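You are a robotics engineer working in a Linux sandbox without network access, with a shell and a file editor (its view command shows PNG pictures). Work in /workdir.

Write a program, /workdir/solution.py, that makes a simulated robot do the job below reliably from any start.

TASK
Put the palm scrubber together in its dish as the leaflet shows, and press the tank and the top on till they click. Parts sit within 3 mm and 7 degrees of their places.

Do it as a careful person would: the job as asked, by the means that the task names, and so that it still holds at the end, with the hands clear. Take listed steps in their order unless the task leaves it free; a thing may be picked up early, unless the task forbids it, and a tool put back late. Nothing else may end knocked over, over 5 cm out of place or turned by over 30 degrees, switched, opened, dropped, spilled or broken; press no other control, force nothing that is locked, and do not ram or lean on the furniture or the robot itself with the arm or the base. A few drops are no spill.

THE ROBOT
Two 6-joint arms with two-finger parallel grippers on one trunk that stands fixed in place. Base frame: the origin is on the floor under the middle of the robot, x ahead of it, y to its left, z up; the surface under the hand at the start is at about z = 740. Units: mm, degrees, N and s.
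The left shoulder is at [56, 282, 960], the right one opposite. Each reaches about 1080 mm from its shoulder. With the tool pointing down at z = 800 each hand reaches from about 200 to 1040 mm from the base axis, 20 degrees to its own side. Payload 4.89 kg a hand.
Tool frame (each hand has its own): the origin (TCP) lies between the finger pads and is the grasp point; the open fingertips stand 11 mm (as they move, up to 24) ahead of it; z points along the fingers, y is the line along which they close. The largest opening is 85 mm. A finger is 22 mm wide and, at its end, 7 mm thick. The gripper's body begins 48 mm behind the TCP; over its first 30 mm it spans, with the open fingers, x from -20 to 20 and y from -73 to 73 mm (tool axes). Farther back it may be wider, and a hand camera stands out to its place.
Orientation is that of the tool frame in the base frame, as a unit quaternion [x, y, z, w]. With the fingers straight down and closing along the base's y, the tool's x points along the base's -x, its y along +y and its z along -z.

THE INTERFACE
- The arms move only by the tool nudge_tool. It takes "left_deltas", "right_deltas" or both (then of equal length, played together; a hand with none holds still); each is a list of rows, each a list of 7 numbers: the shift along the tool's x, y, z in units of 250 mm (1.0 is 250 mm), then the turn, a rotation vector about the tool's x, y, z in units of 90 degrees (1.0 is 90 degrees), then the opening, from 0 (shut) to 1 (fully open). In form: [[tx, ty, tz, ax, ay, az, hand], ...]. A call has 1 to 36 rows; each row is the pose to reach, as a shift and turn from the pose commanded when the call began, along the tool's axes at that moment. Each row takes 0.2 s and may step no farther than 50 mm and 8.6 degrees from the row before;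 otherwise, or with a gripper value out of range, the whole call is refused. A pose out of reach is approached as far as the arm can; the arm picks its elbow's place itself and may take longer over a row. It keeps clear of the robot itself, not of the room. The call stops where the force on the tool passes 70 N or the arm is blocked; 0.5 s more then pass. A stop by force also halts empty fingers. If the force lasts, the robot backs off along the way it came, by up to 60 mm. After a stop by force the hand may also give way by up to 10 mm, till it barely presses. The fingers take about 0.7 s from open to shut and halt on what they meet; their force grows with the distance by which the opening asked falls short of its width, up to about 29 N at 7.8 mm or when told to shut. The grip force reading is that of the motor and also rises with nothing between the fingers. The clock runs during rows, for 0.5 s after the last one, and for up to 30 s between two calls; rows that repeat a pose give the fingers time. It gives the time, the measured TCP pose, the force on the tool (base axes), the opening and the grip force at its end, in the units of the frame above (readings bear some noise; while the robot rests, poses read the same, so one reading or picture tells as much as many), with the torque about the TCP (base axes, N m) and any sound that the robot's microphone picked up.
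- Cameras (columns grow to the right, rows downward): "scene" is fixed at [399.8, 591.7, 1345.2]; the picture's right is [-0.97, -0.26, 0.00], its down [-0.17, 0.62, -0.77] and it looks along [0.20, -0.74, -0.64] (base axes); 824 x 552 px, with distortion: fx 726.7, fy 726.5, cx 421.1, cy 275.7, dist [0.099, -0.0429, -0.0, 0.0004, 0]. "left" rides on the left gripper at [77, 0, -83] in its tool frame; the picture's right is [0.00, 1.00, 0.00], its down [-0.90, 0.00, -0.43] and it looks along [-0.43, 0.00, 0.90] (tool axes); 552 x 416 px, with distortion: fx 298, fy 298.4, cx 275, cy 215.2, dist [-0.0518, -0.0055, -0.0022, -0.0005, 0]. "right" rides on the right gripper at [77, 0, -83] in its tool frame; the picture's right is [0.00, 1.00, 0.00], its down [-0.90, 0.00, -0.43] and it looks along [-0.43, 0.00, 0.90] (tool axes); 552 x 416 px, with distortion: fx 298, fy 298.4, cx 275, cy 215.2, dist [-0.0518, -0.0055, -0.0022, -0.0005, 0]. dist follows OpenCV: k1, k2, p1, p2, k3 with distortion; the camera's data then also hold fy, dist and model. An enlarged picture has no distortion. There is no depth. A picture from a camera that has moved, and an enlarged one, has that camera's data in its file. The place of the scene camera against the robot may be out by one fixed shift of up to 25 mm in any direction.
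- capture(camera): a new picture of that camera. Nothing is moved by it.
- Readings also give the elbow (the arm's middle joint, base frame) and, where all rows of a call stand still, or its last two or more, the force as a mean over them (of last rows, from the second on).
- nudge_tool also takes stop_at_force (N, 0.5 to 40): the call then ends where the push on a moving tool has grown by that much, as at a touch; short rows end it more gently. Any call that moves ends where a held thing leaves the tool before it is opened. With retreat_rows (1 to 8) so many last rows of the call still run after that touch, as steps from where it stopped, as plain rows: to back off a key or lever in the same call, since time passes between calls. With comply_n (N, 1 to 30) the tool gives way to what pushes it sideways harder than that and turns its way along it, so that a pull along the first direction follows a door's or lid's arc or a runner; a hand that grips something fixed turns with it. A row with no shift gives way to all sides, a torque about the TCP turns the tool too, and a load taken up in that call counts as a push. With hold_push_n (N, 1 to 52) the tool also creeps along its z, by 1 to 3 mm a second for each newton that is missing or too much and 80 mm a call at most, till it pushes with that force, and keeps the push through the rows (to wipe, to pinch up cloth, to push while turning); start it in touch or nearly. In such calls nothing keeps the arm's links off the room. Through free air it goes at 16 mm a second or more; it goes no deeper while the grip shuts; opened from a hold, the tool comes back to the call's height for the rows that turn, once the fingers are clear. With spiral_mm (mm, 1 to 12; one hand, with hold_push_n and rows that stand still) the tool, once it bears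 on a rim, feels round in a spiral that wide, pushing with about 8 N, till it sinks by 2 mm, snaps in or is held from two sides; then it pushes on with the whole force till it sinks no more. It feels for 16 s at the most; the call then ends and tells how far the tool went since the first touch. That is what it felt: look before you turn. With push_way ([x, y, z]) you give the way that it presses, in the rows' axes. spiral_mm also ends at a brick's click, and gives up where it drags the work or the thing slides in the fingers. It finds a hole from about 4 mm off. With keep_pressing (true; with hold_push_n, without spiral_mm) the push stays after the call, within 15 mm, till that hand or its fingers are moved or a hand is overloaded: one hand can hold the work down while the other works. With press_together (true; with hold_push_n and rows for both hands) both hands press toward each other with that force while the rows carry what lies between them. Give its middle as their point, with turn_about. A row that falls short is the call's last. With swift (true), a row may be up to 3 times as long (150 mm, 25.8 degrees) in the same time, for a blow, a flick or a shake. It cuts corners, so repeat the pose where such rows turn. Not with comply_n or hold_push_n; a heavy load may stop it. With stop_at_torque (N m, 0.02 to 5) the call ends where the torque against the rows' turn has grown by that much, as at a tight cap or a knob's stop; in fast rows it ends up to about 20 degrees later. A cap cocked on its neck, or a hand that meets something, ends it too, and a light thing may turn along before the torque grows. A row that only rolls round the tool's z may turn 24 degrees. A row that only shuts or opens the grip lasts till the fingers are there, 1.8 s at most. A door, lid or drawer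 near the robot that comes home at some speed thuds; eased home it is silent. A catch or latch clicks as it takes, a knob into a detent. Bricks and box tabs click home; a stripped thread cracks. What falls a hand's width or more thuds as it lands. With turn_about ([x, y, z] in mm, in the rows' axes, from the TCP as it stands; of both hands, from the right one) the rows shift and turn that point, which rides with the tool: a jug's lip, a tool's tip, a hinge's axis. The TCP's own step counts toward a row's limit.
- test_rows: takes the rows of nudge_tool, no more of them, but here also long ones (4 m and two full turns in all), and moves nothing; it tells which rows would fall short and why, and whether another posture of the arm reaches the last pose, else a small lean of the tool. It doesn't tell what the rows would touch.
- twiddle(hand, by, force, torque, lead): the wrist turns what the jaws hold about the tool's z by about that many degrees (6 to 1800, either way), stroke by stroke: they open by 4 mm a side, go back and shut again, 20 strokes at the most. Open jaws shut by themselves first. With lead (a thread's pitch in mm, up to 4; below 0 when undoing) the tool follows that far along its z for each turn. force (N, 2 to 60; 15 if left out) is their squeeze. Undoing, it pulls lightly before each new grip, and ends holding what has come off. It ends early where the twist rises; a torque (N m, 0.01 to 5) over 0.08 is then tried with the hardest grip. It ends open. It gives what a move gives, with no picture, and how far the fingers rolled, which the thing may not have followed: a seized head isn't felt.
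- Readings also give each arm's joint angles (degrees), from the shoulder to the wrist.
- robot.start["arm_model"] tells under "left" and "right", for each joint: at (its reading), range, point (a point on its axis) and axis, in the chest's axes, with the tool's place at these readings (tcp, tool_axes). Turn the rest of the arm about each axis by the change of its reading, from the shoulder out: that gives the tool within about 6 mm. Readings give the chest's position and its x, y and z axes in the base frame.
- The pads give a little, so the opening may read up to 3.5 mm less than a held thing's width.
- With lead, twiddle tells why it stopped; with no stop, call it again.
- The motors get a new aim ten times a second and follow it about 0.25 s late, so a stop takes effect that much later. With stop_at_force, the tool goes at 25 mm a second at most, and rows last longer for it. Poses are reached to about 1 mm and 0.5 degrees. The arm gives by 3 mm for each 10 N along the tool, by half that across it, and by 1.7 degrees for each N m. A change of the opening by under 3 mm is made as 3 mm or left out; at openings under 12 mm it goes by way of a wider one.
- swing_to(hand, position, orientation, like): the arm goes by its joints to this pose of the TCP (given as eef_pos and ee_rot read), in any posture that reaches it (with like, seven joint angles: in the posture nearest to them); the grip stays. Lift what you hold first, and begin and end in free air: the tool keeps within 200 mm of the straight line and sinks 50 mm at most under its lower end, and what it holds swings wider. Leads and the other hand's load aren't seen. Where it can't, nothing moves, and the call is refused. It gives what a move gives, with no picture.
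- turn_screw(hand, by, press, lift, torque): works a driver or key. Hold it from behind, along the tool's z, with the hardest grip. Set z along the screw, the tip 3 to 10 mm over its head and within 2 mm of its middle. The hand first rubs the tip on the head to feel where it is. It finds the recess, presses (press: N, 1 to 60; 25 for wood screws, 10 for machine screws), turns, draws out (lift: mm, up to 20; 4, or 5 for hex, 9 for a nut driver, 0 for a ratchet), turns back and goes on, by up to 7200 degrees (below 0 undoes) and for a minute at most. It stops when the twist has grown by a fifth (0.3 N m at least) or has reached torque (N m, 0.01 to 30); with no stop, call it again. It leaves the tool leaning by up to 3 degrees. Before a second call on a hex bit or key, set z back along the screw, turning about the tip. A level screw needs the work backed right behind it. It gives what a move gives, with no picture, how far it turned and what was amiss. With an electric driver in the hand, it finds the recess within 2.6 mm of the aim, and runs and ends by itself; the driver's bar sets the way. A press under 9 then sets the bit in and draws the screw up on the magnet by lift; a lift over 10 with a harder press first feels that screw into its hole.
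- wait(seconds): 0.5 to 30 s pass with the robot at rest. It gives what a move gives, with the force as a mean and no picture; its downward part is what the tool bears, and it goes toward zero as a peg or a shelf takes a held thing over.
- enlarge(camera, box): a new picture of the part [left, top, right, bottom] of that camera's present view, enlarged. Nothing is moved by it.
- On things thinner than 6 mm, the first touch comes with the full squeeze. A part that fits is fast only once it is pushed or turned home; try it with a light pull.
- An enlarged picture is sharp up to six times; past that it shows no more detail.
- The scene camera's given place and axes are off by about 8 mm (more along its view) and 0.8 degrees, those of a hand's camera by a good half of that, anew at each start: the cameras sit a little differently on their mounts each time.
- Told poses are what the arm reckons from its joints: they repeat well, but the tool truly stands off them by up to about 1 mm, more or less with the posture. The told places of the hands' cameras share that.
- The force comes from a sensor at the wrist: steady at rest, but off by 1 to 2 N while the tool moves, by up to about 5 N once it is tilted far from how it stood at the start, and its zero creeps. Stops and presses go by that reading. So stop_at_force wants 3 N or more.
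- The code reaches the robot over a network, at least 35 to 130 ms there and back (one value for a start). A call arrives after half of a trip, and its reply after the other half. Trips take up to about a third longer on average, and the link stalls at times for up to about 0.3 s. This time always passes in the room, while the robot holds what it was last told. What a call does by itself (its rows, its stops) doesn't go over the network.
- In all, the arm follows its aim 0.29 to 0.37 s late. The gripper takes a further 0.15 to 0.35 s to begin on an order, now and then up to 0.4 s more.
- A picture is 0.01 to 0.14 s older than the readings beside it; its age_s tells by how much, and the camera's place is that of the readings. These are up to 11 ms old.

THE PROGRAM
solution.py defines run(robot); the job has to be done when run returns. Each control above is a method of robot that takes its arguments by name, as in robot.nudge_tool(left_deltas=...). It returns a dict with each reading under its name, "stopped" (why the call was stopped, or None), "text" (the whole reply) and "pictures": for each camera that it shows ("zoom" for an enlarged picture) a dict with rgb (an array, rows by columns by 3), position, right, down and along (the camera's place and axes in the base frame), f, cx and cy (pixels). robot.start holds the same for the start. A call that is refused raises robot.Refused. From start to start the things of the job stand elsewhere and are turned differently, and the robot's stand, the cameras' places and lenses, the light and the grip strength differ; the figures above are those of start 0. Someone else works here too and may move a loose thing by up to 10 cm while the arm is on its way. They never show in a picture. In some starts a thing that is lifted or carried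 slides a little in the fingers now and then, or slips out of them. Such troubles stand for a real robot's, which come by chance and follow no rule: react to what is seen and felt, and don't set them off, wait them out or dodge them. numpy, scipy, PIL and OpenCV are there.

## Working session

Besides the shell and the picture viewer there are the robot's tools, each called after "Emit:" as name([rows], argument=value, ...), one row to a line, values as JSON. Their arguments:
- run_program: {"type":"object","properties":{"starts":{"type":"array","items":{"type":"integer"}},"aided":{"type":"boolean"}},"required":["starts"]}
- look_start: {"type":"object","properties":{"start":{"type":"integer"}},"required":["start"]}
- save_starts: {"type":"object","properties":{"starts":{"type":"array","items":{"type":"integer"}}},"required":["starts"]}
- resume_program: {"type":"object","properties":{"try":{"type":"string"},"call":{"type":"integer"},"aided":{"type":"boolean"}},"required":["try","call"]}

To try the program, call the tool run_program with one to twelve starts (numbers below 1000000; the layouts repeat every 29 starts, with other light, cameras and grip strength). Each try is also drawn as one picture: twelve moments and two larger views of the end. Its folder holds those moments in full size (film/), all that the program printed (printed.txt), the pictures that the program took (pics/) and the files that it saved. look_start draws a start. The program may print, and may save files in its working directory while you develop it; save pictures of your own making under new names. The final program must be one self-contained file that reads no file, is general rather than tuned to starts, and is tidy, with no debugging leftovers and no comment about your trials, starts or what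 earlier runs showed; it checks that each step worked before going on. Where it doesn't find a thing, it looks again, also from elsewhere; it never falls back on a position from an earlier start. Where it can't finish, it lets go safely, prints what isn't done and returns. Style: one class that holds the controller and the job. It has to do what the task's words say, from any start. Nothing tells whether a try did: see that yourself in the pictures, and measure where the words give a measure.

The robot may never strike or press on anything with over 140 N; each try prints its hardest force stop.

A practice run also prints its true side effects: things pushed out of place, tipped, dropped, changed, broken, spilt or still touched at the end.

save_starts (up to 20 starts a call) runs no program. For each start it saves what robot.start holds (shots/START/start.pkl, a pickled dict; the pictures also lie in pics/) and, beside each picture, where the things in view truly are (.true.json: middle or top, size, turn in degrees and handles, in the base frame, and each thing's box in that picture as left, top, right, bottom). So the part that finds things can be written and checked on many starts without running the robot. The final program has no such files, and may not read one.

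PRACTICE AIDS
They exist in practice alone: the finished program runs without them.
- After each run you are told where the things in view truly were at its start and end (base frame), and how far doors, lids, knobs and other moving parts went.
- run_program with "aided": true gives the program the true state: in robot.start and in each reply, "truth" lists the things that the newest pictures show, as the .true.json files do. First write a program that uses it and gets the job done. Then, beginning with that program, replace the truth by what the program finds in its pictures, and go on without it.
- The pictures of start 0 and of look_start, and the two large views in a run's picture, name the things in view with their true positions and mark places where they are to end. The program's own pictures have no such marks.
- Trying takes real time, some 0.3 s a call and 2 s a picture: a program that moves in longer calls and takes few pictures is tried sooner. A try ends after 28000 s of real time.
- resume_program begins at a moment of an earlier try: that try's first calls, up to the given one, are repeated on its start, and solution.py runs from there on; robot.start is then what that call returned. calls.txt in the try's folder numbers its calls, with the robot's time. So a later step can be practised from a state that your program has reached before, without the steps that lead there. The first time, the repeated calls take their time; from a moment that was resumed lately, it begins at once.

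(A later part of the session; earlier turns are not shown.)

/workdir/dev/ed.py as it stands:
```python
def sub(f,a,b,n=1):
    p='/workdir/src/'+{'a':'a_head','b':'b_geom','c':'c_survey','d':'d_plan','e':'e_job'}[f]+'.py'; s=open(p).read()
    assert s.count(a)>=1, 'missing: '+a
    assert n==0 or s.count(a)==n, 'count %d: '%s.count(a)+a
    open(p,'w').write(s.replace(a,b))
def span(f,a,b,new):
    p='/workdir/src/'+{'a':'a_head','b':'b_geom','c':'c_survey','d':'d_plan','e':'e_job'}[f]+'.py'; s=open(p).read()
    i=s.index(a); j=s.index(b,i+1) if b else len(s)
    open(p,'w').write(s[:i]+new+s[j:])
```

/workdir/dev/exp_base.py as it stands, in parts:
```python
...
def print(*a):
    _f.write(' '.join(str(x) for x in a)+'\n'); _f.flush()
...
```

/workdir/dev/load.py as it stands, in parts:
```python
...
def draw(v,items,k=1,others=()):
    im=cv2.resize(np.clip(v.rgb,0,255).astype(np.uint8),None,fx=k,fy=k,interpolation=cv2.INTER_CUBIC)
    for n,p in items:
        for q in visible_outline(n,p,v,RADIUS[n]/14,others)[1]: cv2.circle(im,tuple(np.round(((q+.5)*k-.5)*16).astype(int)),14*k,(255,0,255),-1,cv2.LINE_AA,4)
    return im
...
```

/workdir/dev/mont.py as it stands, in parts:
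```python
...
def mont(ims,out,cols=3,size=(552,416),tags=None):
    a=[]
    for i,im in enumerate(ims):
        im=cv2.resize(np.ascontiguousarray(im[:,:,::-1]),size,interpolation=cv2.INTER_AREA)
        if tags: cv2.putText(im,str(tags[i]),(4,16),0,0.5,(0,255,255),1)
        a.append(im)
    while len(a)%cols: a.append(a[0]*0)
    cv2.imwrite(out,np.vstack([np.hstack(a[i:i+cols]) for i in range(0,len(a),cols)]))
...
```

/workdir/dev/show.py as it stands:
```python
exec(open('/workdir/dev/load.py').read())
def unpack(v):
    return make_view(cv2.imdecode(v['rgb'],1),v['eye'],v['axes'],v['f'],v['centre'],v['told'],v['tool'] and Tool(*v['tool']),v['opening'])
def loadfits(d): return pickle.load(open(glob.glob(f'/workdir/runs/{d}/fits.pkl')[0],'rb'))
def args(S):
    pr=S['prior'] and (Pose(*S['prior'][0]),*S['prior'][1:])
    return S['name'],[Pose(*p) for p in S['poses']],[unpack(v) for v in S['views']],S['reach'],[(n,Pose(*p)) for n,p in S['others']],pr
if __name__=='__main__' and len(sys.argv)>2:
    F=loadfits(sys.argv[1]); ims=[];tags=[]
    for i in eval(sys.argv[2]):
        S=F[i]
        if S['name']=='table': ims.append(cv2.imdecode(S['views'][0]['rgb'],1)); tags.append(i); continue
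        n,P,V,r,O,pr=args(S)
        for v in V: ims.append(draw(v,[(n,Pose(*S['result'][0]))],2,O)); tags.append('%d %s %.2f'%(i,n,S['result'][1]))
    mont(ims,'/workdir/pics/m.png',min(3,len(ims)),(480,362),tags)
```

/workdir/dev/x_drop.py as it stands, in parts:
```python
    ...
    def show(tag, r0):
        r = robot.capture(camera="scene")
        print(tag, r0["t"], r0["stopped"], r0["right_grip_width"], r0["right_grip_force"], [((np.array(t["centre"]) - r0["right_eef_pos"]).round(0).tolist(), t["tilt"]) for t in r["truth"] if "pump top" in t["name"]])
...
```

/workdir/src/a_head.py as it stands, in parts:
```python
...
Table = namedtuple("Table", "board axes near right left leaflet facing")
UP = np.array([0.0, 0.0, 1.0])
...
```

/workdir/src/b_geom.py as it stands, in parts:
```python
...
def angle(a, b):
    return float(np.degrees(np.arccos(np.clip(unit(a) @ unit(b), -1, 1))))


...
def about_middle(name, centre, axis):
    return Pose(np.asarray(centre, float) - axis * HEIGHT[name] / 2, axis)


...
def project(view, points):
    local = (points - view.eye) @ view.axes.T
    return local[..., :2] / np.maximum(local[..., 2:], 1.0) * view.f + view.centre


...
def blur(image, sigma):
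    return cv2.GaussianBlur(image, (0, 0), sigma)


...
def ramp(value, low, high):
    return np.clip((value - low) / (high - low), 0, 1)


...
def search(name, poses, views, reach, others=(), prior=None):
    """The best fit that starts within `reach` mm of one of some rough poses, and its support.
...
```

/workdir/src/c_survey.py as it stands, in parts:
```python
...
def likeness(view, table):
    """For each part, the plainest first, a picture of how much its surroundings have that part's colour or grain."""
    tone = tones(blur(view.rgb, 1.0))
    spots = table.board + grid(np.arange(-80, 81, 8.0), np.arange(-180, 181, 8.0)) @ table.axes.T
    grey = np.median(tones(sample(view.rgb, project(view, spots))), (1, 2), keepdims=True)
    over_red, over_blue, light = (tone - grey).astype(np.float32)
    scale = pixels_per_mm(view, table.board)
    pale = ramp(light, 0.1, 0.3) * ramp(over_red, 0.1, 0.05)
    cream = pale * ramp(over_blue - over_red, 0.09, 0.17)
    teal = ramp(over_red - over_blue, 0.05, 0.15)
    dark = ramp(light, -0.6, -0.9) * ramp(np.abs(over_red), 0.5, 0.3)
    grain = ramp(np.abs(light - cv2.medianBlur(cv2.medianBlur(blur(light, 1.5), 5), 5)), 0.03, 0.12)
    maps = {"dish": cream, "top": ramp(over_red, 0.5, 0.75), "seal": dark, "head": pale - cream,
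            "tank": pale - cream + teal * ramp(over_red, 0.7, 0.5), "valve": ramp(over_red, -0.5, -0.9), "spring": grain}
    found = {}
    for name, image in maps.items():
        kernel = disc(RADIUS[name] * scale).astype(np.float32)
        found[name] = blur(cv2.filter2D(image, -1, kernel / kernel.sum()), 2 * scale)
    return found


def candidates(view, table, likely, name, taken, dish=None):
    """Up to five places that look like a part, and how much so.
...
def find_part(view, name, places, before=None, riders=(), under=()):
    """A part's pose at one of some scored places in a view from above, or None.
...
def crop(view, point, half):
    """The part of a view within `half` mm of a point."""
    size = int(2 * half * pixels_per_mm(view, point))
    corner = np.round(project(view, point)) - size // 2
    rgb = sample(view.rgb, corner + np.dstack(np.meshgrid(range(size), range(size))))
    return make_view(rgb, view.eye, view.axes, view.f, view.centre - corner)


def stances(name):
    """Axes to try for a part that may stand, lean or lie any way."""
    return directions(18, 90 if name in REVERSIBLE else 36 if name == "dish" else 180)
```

```bash
cd /workdir && cat > dev/tabs.py <<'EOF'
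import sys; A=sys.argv[1:]; sys.argv=['x']
__name__='x'; exec(open('/workdir/dev/show.py').read())
ims=[];tags=[]
for a in A:
    r,i=a.split(':'); S=loadfits(r)[int(i)]; v=unpack(S['views'][0]); b=np.array(S['result'][0])
    c=project(v,b).astype(int); im=v.rgb[max(c[1]-420,0):c[1]+420,max(c[0]-520,0):c[0]+520].astype(np.uint8)
    ims.append(cv2.resize(im,(900,int(900*im.shape[0]/im.shape[1]))))
h=max(i.shape[0] for i in ims)
cv2.imwrite('/workdir/pics/m.png',np.hstack([np.pad(i,((0,h-i.shape[0]),(0,0),(0,0))) for i in ims])[:,:,::-1])
EOF
python3 dev/tabs.py 033_start111:68 033_start102:55
```

```text
(no output)
```

View /workdir/pics/m.png

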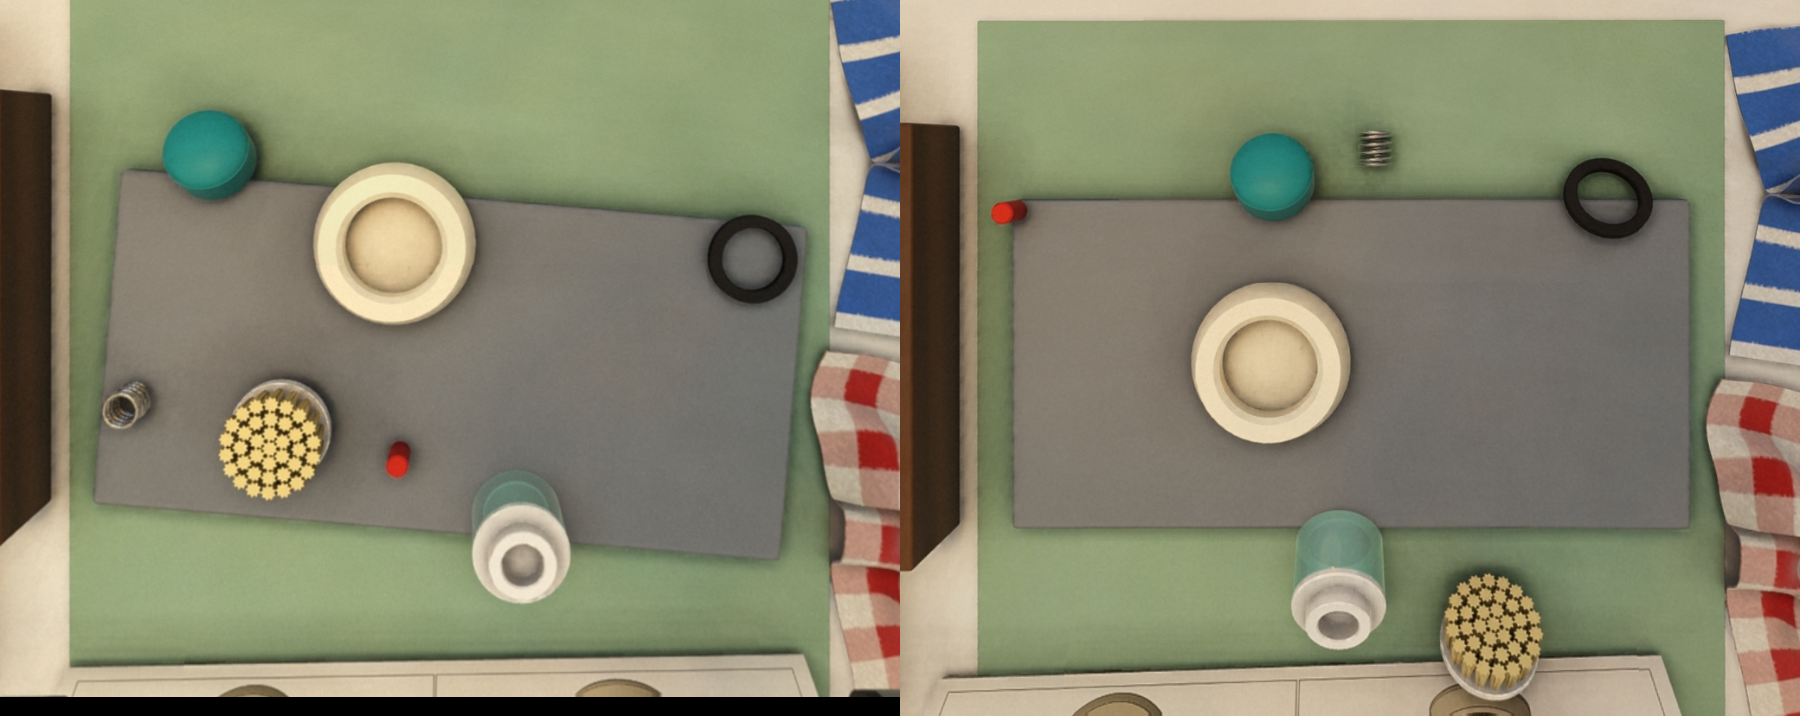

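```bash
cd /workdir && grep -c 'left the tool' runs/03*/out.txt | tr '\n' ' '; cat dev/t15.py; cat > /tmp/e1.py <<'EOF'
exec(open('/workdir/dev/ed.py').read())
sub('c', '''    maps = {"dish": cream, "top": ramp(over_red, 0.5, 0.75), "seal": dark, "head": pale - cream,
''', '''    bristles = ramp(over_blue - over_red, 0.25, 0.4) * ramp(over_red, -0.4, -0.25) * ramp(blur(grain, 2 * scale), 0.3, 0.5)
    maps = {"dish": cream, "top": ramp(over_red, 0.5, 0.75), "seal": dark, "head": pale - cream + bristles,
''')
EOF
python3 /tmp/e1.py; cat > dev/t17.py <<'EOF'
import sys; A=sys.argv[1:]; sys.argv=['x']
__name__='x'; exec(open('/workdir/dev/show.py').read())
def trace(*a): print('  ',*a)
ims=[];tags=[]
for a in A:
    r,i=a.split(':'); S=loadfits(r)[int(i)]; v=unpack(S['views'][0]); t=Table(*S['result']); L=likeness(v,t)
    print([x['centre'] for k,x in S['T'].items() if k.endswith('head')])
    C=list(candidates(v,t,L['head'],'head',{}))
    p=find_part(v,'head',C)
    for place,sc in C[:3]:
        c=crop(v,place,65); g=[about_middle('head',place,ax) for ax in stances('head')]
        p,s=search('head',g,[c],16,(),(g[0],np.eye(3),[50,50,1],[1e3]*3)); ims.append(draw(c,[('head',p)],2,())); tags.append('%.2f %.0f'%(s,angle(p.axis,UP)))
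mont(ims,'/workdir/pics/m.png',3,(400,400),tags)
EOF
python3 dev/t17.py 033_start111:68 033_start102:55
```

```text
runs/030_start55/out.txt:0 runs/031_start100/out.txt:0 runs/031_start101/out.txt:0 runs/031_start106/out.txt:0 runs/031_start111/out.txt:0 runs/031_start114/out.txt:0 runs/031_start115/out.txt:0 runs/032_start100/out.txt:0 runs/033_start101/out.txt:0 runs/033_start102/out.txt:0 runs/033_start103/out.txt:0 runs/033_start111/out.txt:1 runs/033_start114/out.txt:0 runs/033_start115/out.txt:0 import sys; A=sys.argv[1:]; sys.argv=['x']
__name__='x'; exec(open('/workdir/dev/show.py').read()); __name__='__main__'
from multiprocessing import Pool
cv2.setNumThreads(1)
LOG=[]
def trace(*a): LOG.append(a)
def one(r):
    F=[S for S in loadfits(r) if S['name']=='table']; S=F[min(int(A[1]),len(F)-1)]
    v=unpack(S['views'][0]); t=find_table(v); L=likeness(v,t); found={}; out='%s %s '%(r[-7:],np.round([t.near,t.right,t.left,t.leaflet[0]]))
    for n in L:
        LOG.clear(); p=find_part(v,t,L[n],n,found,None); c=truth(S,n)['centre']
        if p: found[n]=p
        good=[l for l in LOG if np.linalg.norm(l[2]-c)<RADIUS[n]+8]; bad=[l for l in LOG if np.linalg.norm(l[2]-c)>=RADIUS[n]+8]
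        out+='| %s %s %d/%d %d/%d '%(n[:3],'%.0f'%np.linalg.norm(middle(n,p)-c) if p else 'NONE',*[100*max([l[k] for l in g]+[0]) for g in (good,bad) for k in (3,4)])
    return out
with Pool(2) as P:
    for o in P.map(one,[f.split('/')[-2] for f in sorted(glob.glob('/workdir/runs/%s/fits.pkl'%A[0]))]): print(o)
[[791.0, -171.0, 773.0]]
   find head [ 798.18 -174.95  773.  ] 0.893556535243988 0.5047323394776646 0
   find head [856.37 -40.88 773.  ] 0.8330954909324646 0.45075410580242575 0
   find head [660.39 144.32 761.  ] 0.24300499260425568 0.29098964167654223 0
   find head [ 668.76 -121.42  773.  ] 0.22435171902179718 0.6274884387446849 0
   find head [ 540.19 -153.54  761.  ] 0.21715319156646729 0.3065822762696998 0
[[794.0, 147.0, 767.0]]
   find head [788.39 151.44 761.  ] 0.8802655935287476 0.48463630898610877 0
   find head [779.61  64.11 761.  ] 0.7048851251602173 0.4591244196380604 0
   find head [664.77  32.44 773.  ] 0.2891620695590973 0.5126416394322358 0
   find head [559.58 295.85 761.  ] 0.241505429148674 0.19669267134908036 0
   find head [704.48 286.1  761.  ] 0.17080316428263087 0.27486558047978604 0
```

View /workdir/pics/m.png

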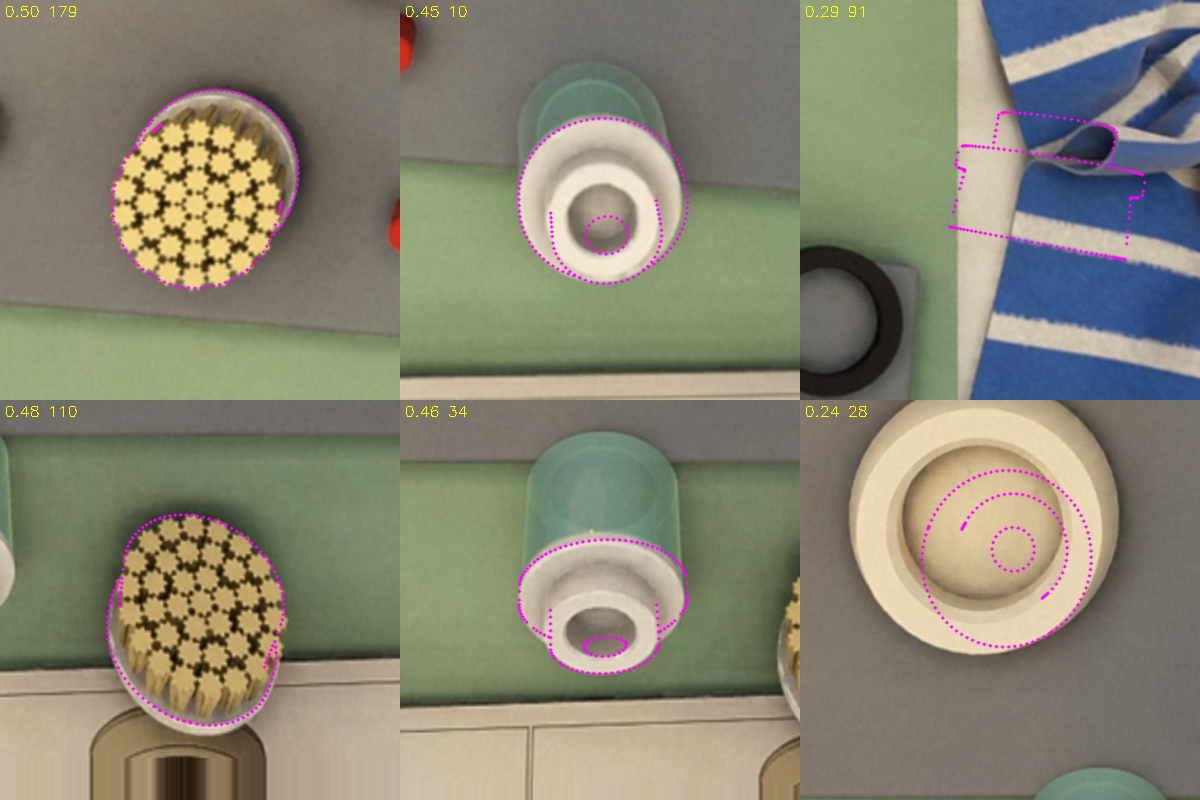

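```bash
cd /workdir && ls && cat build.sh && wc -l src/*.py && cat src/a_head.py src/b_geom.py
```

```text
__pycache__
build.sh
dev
ev
lg
mont.py
pics
runs
shots
solution.py
src
start0
tab.py
#!/bin/bash
cd /workdir
if [ "$1" = final ]; then cat src/*.py | grep -v '^ *trace(' > solution.py; else cat src/*.py dev/z_dev.py > solution.py; fi
if [ "$1" = drop ]; then sed -i 's/^_DROP = \[\]/_DROP = list(SEAT)/; s/^_MOST = 8/_MOST = 14/' solution.py; fi
python3 -m py_compile solution.py && wc -l solution.py
   66 src/a_head.py
  384 src/b_geom.py
  160 src/c_survey.py
  203 src/d_plan.py
  634 src/e_job.py
 1447 total
"""Assembles the palm scrubber in its dish: head, valve, seal, tank, spring, top.

The parts are round, so a pose is the middle of a part's foot and its axis; only the spring shows a spin as well.
Poses come from fitting a part's outline to the edges in the hand cameras' pictures.
Units: mm, degrees and N; the base frame, unless a name says otherwise.
"""
import re
from collections import namedtuple
from contextlib import suppress
from functools import lru_cache
from itertools import product

import cv2
import numpy as np
from scipy.linalg import block_diag
from scipy.ndimage import distance_transform_edt
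from scipy.optimize import least_squares
from scipy.spatial.transform import Rotation

Pose = namedtuple("Pose", "foot axis spin", defaults=[0.0])
Tool = namedtuple("Tool", "place axes")
Grasp = namedtuple("Grasp", "tool held opening")
View = namedtuple("View", "rgb gradient eye axes f centre told tool opening")
Table = namedtuple("Table", "board axes near right left leaflet facing")
UP = np.array([0.0, 0.0, 1.0])
MAT_Z = 741.0
BOARD_Z = 753.0
BOARD_HALF = np.array([95.0, 195.0])
LEAFLET_LEAN = 30.0
LEAFLET_HEIGHT = 270.0
CLUTTER_HEIGHT = 54.0
SIDE = {"left": 1, "right": -1}
DOWN = np.diag([-1.0, 1.0, -1.0])

# Sections as (radius, height), anticlockwise.
SECTION = {
    "dish": [(0, 0), (43.5, 0), (45, 4.5), (39.4, 22.5), (30, 22.5), (26.8, 19.5), (26.8, 7), (0, 7)],
    "head": [(0, 0), (25.5, 0), (24, 20), (26.2, 20), (27, 20.8), (27, 26.2), (26.2, 27), (17, 27), (17, 39.2),
             (16.2, 40), (7.4, 40), (6.6, 39.2), (6.6, 27), (0, 27)],
    "valve": [(0, 0), (5, 0), (5.85, 0.9), (5.85, 20.1), (5, 21), (0, 21)],
    "seal": [(18.4, 0), (23.7, 0), (24.5, 0.8), (24.5, 5.2), (23.7, 6), (18.4, 6), (17.6, 5.2), (17.6, 0.8)],
    "tank": [(0, 37), (17.6, 37), (17.6, 1.5), (19.1, 0), (24.2, 0), (25, 0.8), (25, 37.5), (25, 40.7), (24.2, 41.5), (17, 41.5), (17, 51.2),
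             (16.2, 52), (11.6, 52), (10.8, 51.2), (10.8, 42), (0, 42)],
    "spring": [(8.6, 0), (9.2, 0), (9.65, 0.5), (9.65, 19.2), (9.2, 19.7), (8.6, 19.7), (8.1, 19.2), (8.1, 0.5)],
    "top": [(0, 21), (17.6, 21), (17.6, 0), (22.2, 0), (23, 0.8), (23, 20.5), (21.5, 23.8), (17.5, 26.8), (10, 29.1), (0, 30)],
}
# Corners of the section that show as lines even where they are not on the silhouette.
CREASES = {"dish": (3, 4, 5), "head": (11,), "valve": (), "seal": (), "tank": (6, 13), "spring": (), "top": (5,)}
BRISTLES = 20.0
WIRE_RADIUS, WIRE_PITCH = 0.77, 4.25
SMALL = ("valve", "spring")
REVERSIBLE = ("valve", "seal", "spring")
# The share of its outline that has to show before a part counts as seen.
SURE = {"dish": 0.65, "head": 0.65, "valve": 0.65, "seal": 0.65, "tank": 0.6, "spring": 0.55, "top": 0.65}
# The leaflet's order, with the height of each part's foot over the dish's foot, and the part that takes it.
SEAT = {"dish": 0.0, "head": 6.0, "valve": 33.0, "seal": 33.3, "tank": 40.0, "spring": 82.0, "top": 82.0}
SOCKET = {"head": "dish", "valve": "head", "seal": "head", "tank": "head", "spring": "tank", "top": "tank"}
CLICKING = ("tank", "top")
# How far each part slides into or over its socket.
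TRAVEL = {"head": 16.0, "valve": 13.0, "seal": 12.7, "tank": 6.0, "spring": 10.0, "top": 10.0}
# How low over a seated part's foot the fingers that hold it can come.
LEDGE = {"head": 16.5, "valve": 14.5, "seal": 12.7, "tank": -7.0, "spring": 11.5, "top": -0.5}
# The width between the pads, the fingertips' height over the foot for mounting, and the middle of the widest zone.
GRIP_WIDTH = {"head": 53.5, "valve": 12.0, "seal": 7.5, "tank": 49.5, "spring": 20.0, "top": 45.5}
GRIP_HEIGHT = {"head": 19.0, "valve": 11.0, "seal": 1.0, "tank": 20.0, "spring": 8.0, "top": 5.0}
WAIST = {"head": 22.0, "valve": 10.5, "seal": 3.0, "tank": 24.0, "spring": 10.0, "top": 10.0}
RADIUS = {name: max(r for r, _ in section) for name, section in SECTION.items()}
HEIGHT = {name: max(z for _, z in section) for name, section in SECTION.items()}


# ---------------------------------------------------------------- geometry

def unit(v):
    v = np.asarray(v, float)
    return v / np.maximum(np.linalg.norm(v, axis=-1, keepdims=True), 1e-12)


def angle(a, b):
    return float(np.degrees(np.arccos(np.clip(unit(a) @ unit(b), -1, 1))))


def turn(axis, degrees):
    return Rotation.from_rotvec(unit(axis) * np.radians(degrees)).as_matrix()


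def swing(a, b):
    """The least rotation that takes direction a to direction b."""
    axis = np.cross(a, b)
    return turn(axis if np.linalg.norm(axis) > 1e-9 else frame(a)[:, 0], angle(a, b))


def heading(degrees):
    return np.array([np.cos(np.radians(degrees)), np.sin(np.radians(degrees)), 0.0])


def frame(z, toward=(0.8, 0.36, 0.48)):
    """Axes (as columns) with the given z, and x as near to `toward` as can be."""
    y = unit(np.cross(z, toward))
    return np.column_stack([np.cross(y, z), y, z])


def middle(name, pose):
    return pose.foot + pose.axis * HEIGHT[name] / 2


def about_middle(name, centre, axis):
    return Pose(np.asarray(centre, float) - axis * HEIGHT[name] / 2, axis)


def depth_below_middle(name, axis):
    r, z = np.array(SECTION[name]).T
    return float(np.max(r * np.hypot(axis[0], axis[1]) - (z - HEIGHT[name] / 2) * axis[2]))


@lru_cache(None)
def section_distance(name):
    """Signed distance to the section, on a 0.2 mm grid that reaches 20 mm beyond it."""
    solid = np.zeros((int(HEIGHT[name] * 5) + 200, int(RADIUS[name] * 5) + 100), np.uint8)
    cv2.fillPoly(solid, [np.round((np.array(SECTION[name]) + [0, 20]) * 5).astype(np.int32)], 1)
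    return (cv2.distanceTransform(1 - solid, cv2.DIST_L2, 5) - cv2.distanceTransform(solid, cv2.DIST_L2, 5) + solid) / 5


def part_distance(name, pose, points):
    """Signed distance of points to a part; right up to 20 mm, and at least 20 beyond."""
    grid = section_distance(name)
    offset = points - pose.foot
    z = offset @ pose.axis
    r = np.sqrt(np.maximum(np.einsum("...i,...i", offset, offset) - z * z, 0))
    return grid[np.clip(z * 5 + 100.5, 0, grid.shape[0] - 1).astype(int),
                np.minimum(r * 5 + 0.5, grid.shape[1] - 1).astype(int)]


def tip_ahead(opening):
    """How far the fingertips stand ahead of the TCP; they swing on 57 mm links."""
    return 57 * np.sqrt(1 - (opening / 114 - 0.094) ** 2) - 32.3


def outline(name, pose, eye, spacing):
    """Points on the lines that a part shows from `eye`, and the lines' directions there."""
    section = np.array(SECTION[name], float)
    run = np.roll(section, -1, 0) - section
    normal = unit(run[:, ::-1] * [1, -1])
    axes = frame(pose.axis, eye - pose.foot + 1e-6)
    ex, _, ez = (eye - pose.foot) @ axes
    points, tangents = [], []
    for i, (r, z) in enumerate(section):
        before, after = normal[i - 1], normal[i]
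        if r > 0:
            a = np.linspace(0, 2 * np.pi, max(12, int(2 * np.pi * r / spacing)), endpoint=False)
            faces = [n[0] * (ex * np.cos(a) - r) + n[1] * (ez - z) > 0 for n in (before, after)]
            convex = before[0] * after[1] - before[1] * after[0] > 0
            a = a[(faces[0] ^ faces[1]) & convex | faces[0] & faces[1] & (i in CREASES[name])]
            points.append(np.column_stack([r * np.cos(a), r * np.sin(a), np.full(len(a), z)]))
            tangents.append(np.column_stack([-np.sin(a), np.cos(a), 0 * a]))
        count = int(np.linalg.norm(run[i]) / spacing)
        cos = (after[0] * r - after[1] * (ez - z)) / (after[0] * ex) if after[0] > 0.01 else 2
        if count and abs(cos) < 1:
            on = section[i] + run[i] * (np.arange(count)[:, None] + 0.5) / count
            for sin in (np.sqrt(1 - cos * cos), -np.sqrt(1 - cos * cos)):
                points.append(np.column_stack([on[:, 0] * cos, on[:, 0] * sin, on[:, 1]]))
                tangents.append(np.tile(unit([run[i, 0] * cos, run[i, 0] * sin, run[i, 1]]), (count, 1)))
    points, tangents = np.vstack(points) @ axes.T + pose.foot, np.vstack(tangents) @ axes.T
    seen = ~behind_part(name, pose, points, eye)
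    return points[seen], tangents[seen]


def wire_outline(pose, eye, spacing):
    """The like for the spring, a helix whose first and last turns are flat."""
    radius, rise = RADIUS["spring"] - WIRE_RADIUS, HEIGHT["spring"] - 2 * WIRE_RADIUS
    turns = np.arange(-1, rise / WIRE_PITCH + 1, spacing / (np.pi * radius))
    a = 2 * np.pi * turns + pose.spin
    wire = np.column_stack([radius * np.cos(a), radius * np.sin(a), WIRE_RADIUS + np.clip(WIRE_PITCH * turns, 0, rise)])
    wire = wire @ frame(pose.axis).T + pose.foot - eye
    tangents = unit(np.gradient(wire, axis=0))
    flank = WIRE_RADIUS * unit(np.cross(tangents, wire))
    points = np.vstack([wire + flank, wire - flank])
    along = unit(points) @ wire.T
    covered = np.sum(wire ** 2, 1) - along ** 2 < WIRE_RADIUS ** 2 + spacing ** 2 / 2
    seen = ~np.any(covered & (along < np.linalg.norm(points, axis=1)[:, None] - 1.5 * WIRE_RADIUS), 1)
    return points[seen] + eye, np.vstack([tangents, tangents])[seen]


def behind_part(name, pose, points, eye):
    steps = np.concatenate([[0.6, 1.2], np.arange(2, 12, 1.0), np.arange(12, 100, 2.5)])
    rays = points[:, None] + unit(eye - points)[:, None] * steps[:, None]
    return part_distance(name, pose, rays).min(1) < -0.15


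# ---------------------------------------------------------------- pictures

def mounted(told, mount):
    """A camera's true place and axes (as rows), from the told ones and its shift and turn on the mount."""
    eye, axes = told
    return eye + mount[:3] @ axes, Rotation.from_rotvec(mount[3:]).as_matrix().T @ axes


def make_view(rgb, eye, axes, f, centre, told=None, tool=None, opening=None):
    rgb = rgb.astype(np.float32)
    smooth = blur(rgb, 1.0)
    gradient = [cv2.Sobel(smooth, -1, 1, 0) / 8, cv2.Sobel(smooth, -1, 0, 1) / 8]
    return View(rgb, gradient, eye, axes, f, np.array(centre, float), told, tool, opening)


def picture_view(picture, mount=np.zeros(6), tool=None, opening=None):
    """The view of a picture that has no distortion."""
    axes = Rotation.from_matrix([picture[k] for k in ("right", "down", "along")]).as_matrix()
    told = np.array(picture["position"], float), axes
    return make_view(picture["rgb"], *mounted(told, mount), picture["f"], (picture["cx"], picture["cy"]),
                     told, tool, opening)


def project(view, points):
    local = (points - view.eye) @ view.axes.T
    return local[..., :2] / np.maximum(local[..., 2:], 1.0) * view.f + view.centre


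def on_level(view, pixels, z):
    """Where the rays through pixels meet the level z."""
    flat = (np.asarray(pixels, float) - view.centre) / view.f
    rays = np.concatenate([flat, np.ones(flat.shape[:-1] + (1,))], -1) @ view.axes
    return view.eye + rays * (z - view.eye[2]) / rays[..., 2:]


def pixels_per_mm(view, point):
    return view.f / ((point - view.eye) @ view.axes[2])


def sample(image, pixels, border=cv2.BORDER_REPLICATE):
    """Values of an image at an array (rows by columns by 2) of pixel places."""
    return cv2.remap(image, pixels.astype(np.float32), None, cv2.INTER_LINEAR, borderMode=border)


def blur(image, sigma):
    return cv2.GaussianBlur(image, (0, 0), sigma)


def disc(radius):
    size = 2 * max(1, int(round(radius))) + 1
    return cv2.getStructuringElement(cv2.MORPH_ELLIPSE, (size, size))


def ramp(value, low, high):
    return np.clip((value - low) / (high - low), 0, 1)


def in_sight(view, points):
    """Which points lie inside the picture and are not behind the fingers."""
    pixels = project(view, points)
    seen = np.all((pixels > 3) & (pixels < np.array(view.rgb.shape[1::-1]) - 4), -1)
    if view.tool is None:
        return seen
    place, axes = view.tool
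    eye = (view.eye - place) @ axes
    rays = (points - view.eye) @ axes + 1e-9
    half, tip = view.opening / 2, tip_ahead(view.opening)
    boxes = [([-12, half - 0.8, tip - 40], [12, half + 9, tip + 1]),
             ([-8, half + 7, tip - 40], [8, half + 15, tip - 2]),
             ([-21, half + 1, -90], [21, half + 60, tip - 36])]
    for (low, high), side in product(boxes, ([1, 1, 1], [1, -1, 1])):
        a, b = (np.multiply(low, side) - eye) / rays, (np.multiply(high, side) - eye) / rays
        enter, leave = np.minimum(a, b).max(-1), np.maximum(a, b).min(-1)
        seen &= ~((enter < leave) & (enter < 1) & (leave > 0))
    return seen


def visible_outline(name, pose, view, spacing, others=()):
    """The outline's points, their pixels, and the normals to the outline in the picture."""
    if name == "spring":
        points, tangents = wire_outline(pose, view.eye, spacing)
    else:
        points, tangents = outline(name, pose, view.eye, spacing)
    seen = in_sight(view, points)
    for other, other_pose in others:
        seen &= ~behind_part(other, other_pose, points, view.eye)
    if name == "head" and pose.axis @ unit(view.eye - pose.foot) > 0.4:
        seen &= (points - pose.foot) @ pose.axis > BRISTLES - 0.1
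    points, tangents = points[seen], tangents[seen]
    pixels = project(view, points)
    along = unit(project(view, points + 0.05 * tangents) - pixels)
    return points, pixels, along[:, ::-1] * [1, -1]


def redness(view):
    """A view in which only the edges of red things are left."""
    return view._replace(gradient=[np.dstack([g[..., 0] - g[..., 1], g[..., 0] - g[..., 2]]) for g in view.gradient])


def match_edges(name, pose, view, reach, others=()):
    """Looks across the outline for edges within `reach` mm.

    Gives the outline's points, the directions across it, how far the edge lies that way, and its strength (0 to 1).
    """
    points, pixels, normals = visible_outline(name, pose, view, RADIUS[name] / 22, others)
    if len(points) == 0:
        return points, points, np.zeros(0), np.zeros(0)
    local = (points - view.eye) @ view.axes.T
    across = np.column_stack([normals, -np.sum(normals * local[:, :2], 1) / local[:, 2]]) @ view.axes
    scale = np.linalg.norm(across, axis=1) * view.f / local[:, 2]
    span = int(np.ceil(max(reach * np.median(scale), 2)))
    steps = np.arange(-span - 1, span + 2)
    places = pixels[:, None] + normals[:, None] * steps[:, None]
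    gx, gy = (sample(g, places) for g in view.gradient)
    nx, ny = normals[:, 0, None, None], normals[:, 1, None, None]
    cross, along = np.linalg.norm(gx * nx + gy * ny, axis=2), np.linalg.norm(gy * nx - gx * ny, axis=2)
    low, mid, high = cross[:, :-2], cross[:, 1:-1], cross[:, 2:]
    clear = np.maximum(mid - 1.5 * along[:, 1:-1] - 1.0, 0)
    strength = clear / (clear + 3.0) * ((mid >= low) & (mid > high))
    best = np.argmax(strength * np.exp(-0.7 * (steps[1:-1] / span) ** 2), 1)
    low, mid, high, strength = (v[np.arange(len(best)), best] for v in (low, mid, high, strength))
    offset = steps[1:-1][best] + np.clip(0.5 * (high - low) / np.maximum(2 * mid - low - high, 1e-6), -0.5, 0.5)
    return points, unit(across), offset / scale, strength


def pose_terms(name, pose, points, across):
    """How far points move across the outline for a shift of the part (3) and a turn about its middle (3)."""
    return np.column_stack([across, np.cross(points - middle(name, pose), across) @ frame(pose.axis)])


def stepped(name, pose, step):
    axis = Rotation.from_rotvec(frame(pose.axis)[:, :2] @ step[3:5]).apply(pose.axis)
    return about_middle(name, middle(name, pose) + step[:3], axis)._replace(spin=pose.spin + step[5])


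def robust_step(terms, offsets, strength, scale, prior_terms, prior_offsets):
    """Least squares that lets go of edges which disagree by much more than `scale`."""
    step = np.zeros(terms.shape[1])
    for width in scale * np.array([4, 2, 1.5, 1, 1, 1]):
        weight = strength / (1 + ((offsets - terms @ step) / width) ** 2) ** 2 / 0.3 ** 2
        step = np.linalg.solve((terms.T * weight) @ terms + prior_terms.T @ prior_terms,
                               (terms.T * weight) @ offsets + prior_terms.T @ prior_offsets)
    return step


def fit(name, pose, views, others=(), prior=None):
    """Fits a part's pose to the edges in some views. Gives the pose and its support.

    A prior is (pose, axes, spread of the middle along these axes in mm, spread of the tilt about them in degrees).
    """
    if name == "spring":
        pose = max((pose._replace(spin=spin) for spin in np.radians(range(0, 360, 36))),
                   key=lambda spun: sum(support(name, spun, view, others) for view in views))
    for reach in (min(3, RADIUS[name] / 5), min(2, RADIUS[name] / 6), 1.2, 0.7, 0.4, 0.4):
        points, across, offsets, strength = (
            np.concatenate(v) for v in zip(*(match_edges(name, pose, view, reach, others) for view in views)))
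        prior_terms, prior_offsets = np.diag([0.3, 0.3, 0.3, 4, 4, 1]), np.zeros(6)
        if prior:
            wanted, axes, shift, tilt = prior
            spread = np.concatenate([shift, np.radians(tilt)])
            terms = block_diag(axes.T, axes.T @ frame(pose.axis) * [1, 1, 0])
            gap = np.concatenate([(middle(name, wanted) - middle(name, pose)) @ axes,
                                  np.cross(pose.axis, wanted.axis) @ axes])
            prior_terms = np.vstack([prior_terms, terms / spread[:, None]])
            prior_offsets = np.concatenate([prior_offsets, gap / spread])
        pose = stepped(name, pose, robust_step(pose_terms(name, pose, points, across), offsets, strength,
                                               0.15 + reach / 5, prior_terms, prior_offsets))
    return pose, np.mean([support(name, pose, view, others) for view in views])


def support(name, pose, view, others=()):
    """The share of a part's outline that has an edge on it; less if only a short piece of the outline shows."""
    _, _, offsets, strength = match_edges(name, pose, view, 0.5, others)
    return float(np.sum(ramp(strength, 0, 0.4) * ramp(np.abs(offsets), 0.6, 0.25)) / max(len(offsets), 100))


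def directions(step, most=180):
    """Directions about `step` degrees apart, from straight up to `most` degrees away from it."""
    found = []
    for tilt in np.radians(np.arange(0, most + 1, step)):
        count = max(1, round(360 * np.sin(tilt) / step))
        found += [UP * np.cos(tilt) + heading(360 * k / count) * np.sin(tilt) for k in range(count)]
    return found


def edge_field(view, sigma):
    """Thin edges as blurred vectors at twice their angle, so that opposite contrasts agree."""
    gx, gy = view.gradient
    field = np.dstack([np.sum(gx * gx - gy * gy, 2), np.sum(2 * gx * gy, 2)])
    size = np.sqrt(np.linalg.norm(field, axis=2)) + 1e-3
    ridge = np.maximum(size - blur(size, 2.0) - 0.3, 0)
    return blur(field * (ridge / (size + 4) / size ** 2)[..., None], sigma)


def slide(name, poses, view, reach, others=()):
    """Slides each pose across the view, by up to `reach` mm, to where it meets most edges. Gives scores and middles."""
    scale = pixels_per_mm(view, middle(name, poses[0]))
    grain = max(0.35 + RADIUS[name] / 40, reach / 20)
    field = edge_field(view, max(grain * scale, 1.0))
    count = int(reach / grain)
    shifts = grain * np.array([s for s in product(range(-count, count + 1), repeat=2) if np.hypot(*s) <= count + 0.5])
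    scores, middles = np.zeros(len(poses)), np.array([middle(name, pose) for pose in poses])
    for i, pose in enumerate(poses):
        _, pixels, normals = visible_outline(name, pose, view, RADIUS[name] / 9, others)
        if len(pixels) > 8:
            nx, ny = normals.T
            met = sample(field, pixels[None] + scale * shifts[:, None], cv2.BORDER_CONSTANT)
            score = np.einsum("spk,kp->s", met, [nx * nx - ny * ny, 2 * nx * ny]) / (len(pixels) + 40)
            scores[i] = score.max()
            middles[i] += shifts[np.argmax(score)] @ view.axes[:2]
    return scores, middles


def search(name, poses, views, reach, others=(), prior=None):
    """The best fit that starts within `reach` mm of one of some rough poses, and its support.

    Upside down a part shows few lines, which are easily met by chance, so such a fit counts for less.
    """
    def fitted(start):
        pose, met = fit(name, start, views, others, prior)
        return pose, met - 0.12 * (pose.axis[2] < -0.5 and name not in REVERSIBLE)

    best, share = fitted(poses[0])
    for _ in range(2):
        scores, middles = zip(*(slide(name, poses, view, reach, others) for view in views))
        ranked = np.argsort(-sum(scores))
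        upright = [i for i in ranked if poses[i].axis[2] > 0.8]
        for i in dict.fromkeys([0, *upright[:3], *ranked[:5]]):
            rays = [unit(m[i] - view.eye) for m, view in zip(middles, views)]
            across = [np.eye(3) - 0.998 * np.outer(ray, ray) for ray in rays]
            centre = np.linalg.solve(sum(across), sum(a @ m[i] for a, m in zip(across, middles)))
            pose, met = fitted(about_middle(name, centre, poses[i].axis))
            if met > share + 0.015:
                best, share = pose, met
        if share > 0.85:
            break
        poses, reach = [about_middle(name, middle(name, best), frame(best.axis) @ d) for d in directions(6, 12)], 5
    return best, share


def calibration(name, views, poses):
    """The shift and turn of a hand camera on its mount that make its sightings of a part agree, and their misfits."""
    seen = [(view.axes @ (middle(name, pose) - view.eye), view.axes @ pose.axis) for view, pose in zip(views, poses)]

    def misfits(x):
        rows = []
        for view, (centre, axis) in zip(views, seen):
            eye, axes = mounted(view.told, x[:6])
            shift = (axes @ (x[6:9] - eye) - centre * (1 + x[11])) @ frame(unit(centre))
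            tilt = np.degrees(axes @ unit([x[9], x[10], 1]) - axis)[:2]
            rows.append(np.concatenate([shift / [0.15, 0.15, 0.4], tilt / 0.4]))
        return np.array(rows)

    def with_priors(x, level):
        rest = [] if level is None else [(x[8] - depth_below_middle(name, unit([x[9], x[10], 1])) - level) / 0.2]
        return np.concatenate([misfits(x).ravel(), x[:3] / 5, x[3:6] / 0.01, x[11:] / 0.01, rest])

    best = np.concatenate([np.zeros(6), middle(name, poses[0]), poses[0].axis[:2], [0]])
    best = least_squares(with_priors, best, x_scale="jac", args=[None]).x
    bottom = best[8] - depth_below_middle(name, unit([best[9], best[10], 1]))
    best = least_squares(with_priors, best, x_scale="jac", args=[MAT_Z if bottom < MAT_Z + 6 else BOARD_Z]).x
    return best[:6], np.abs(misfits(best)).max(1)
```

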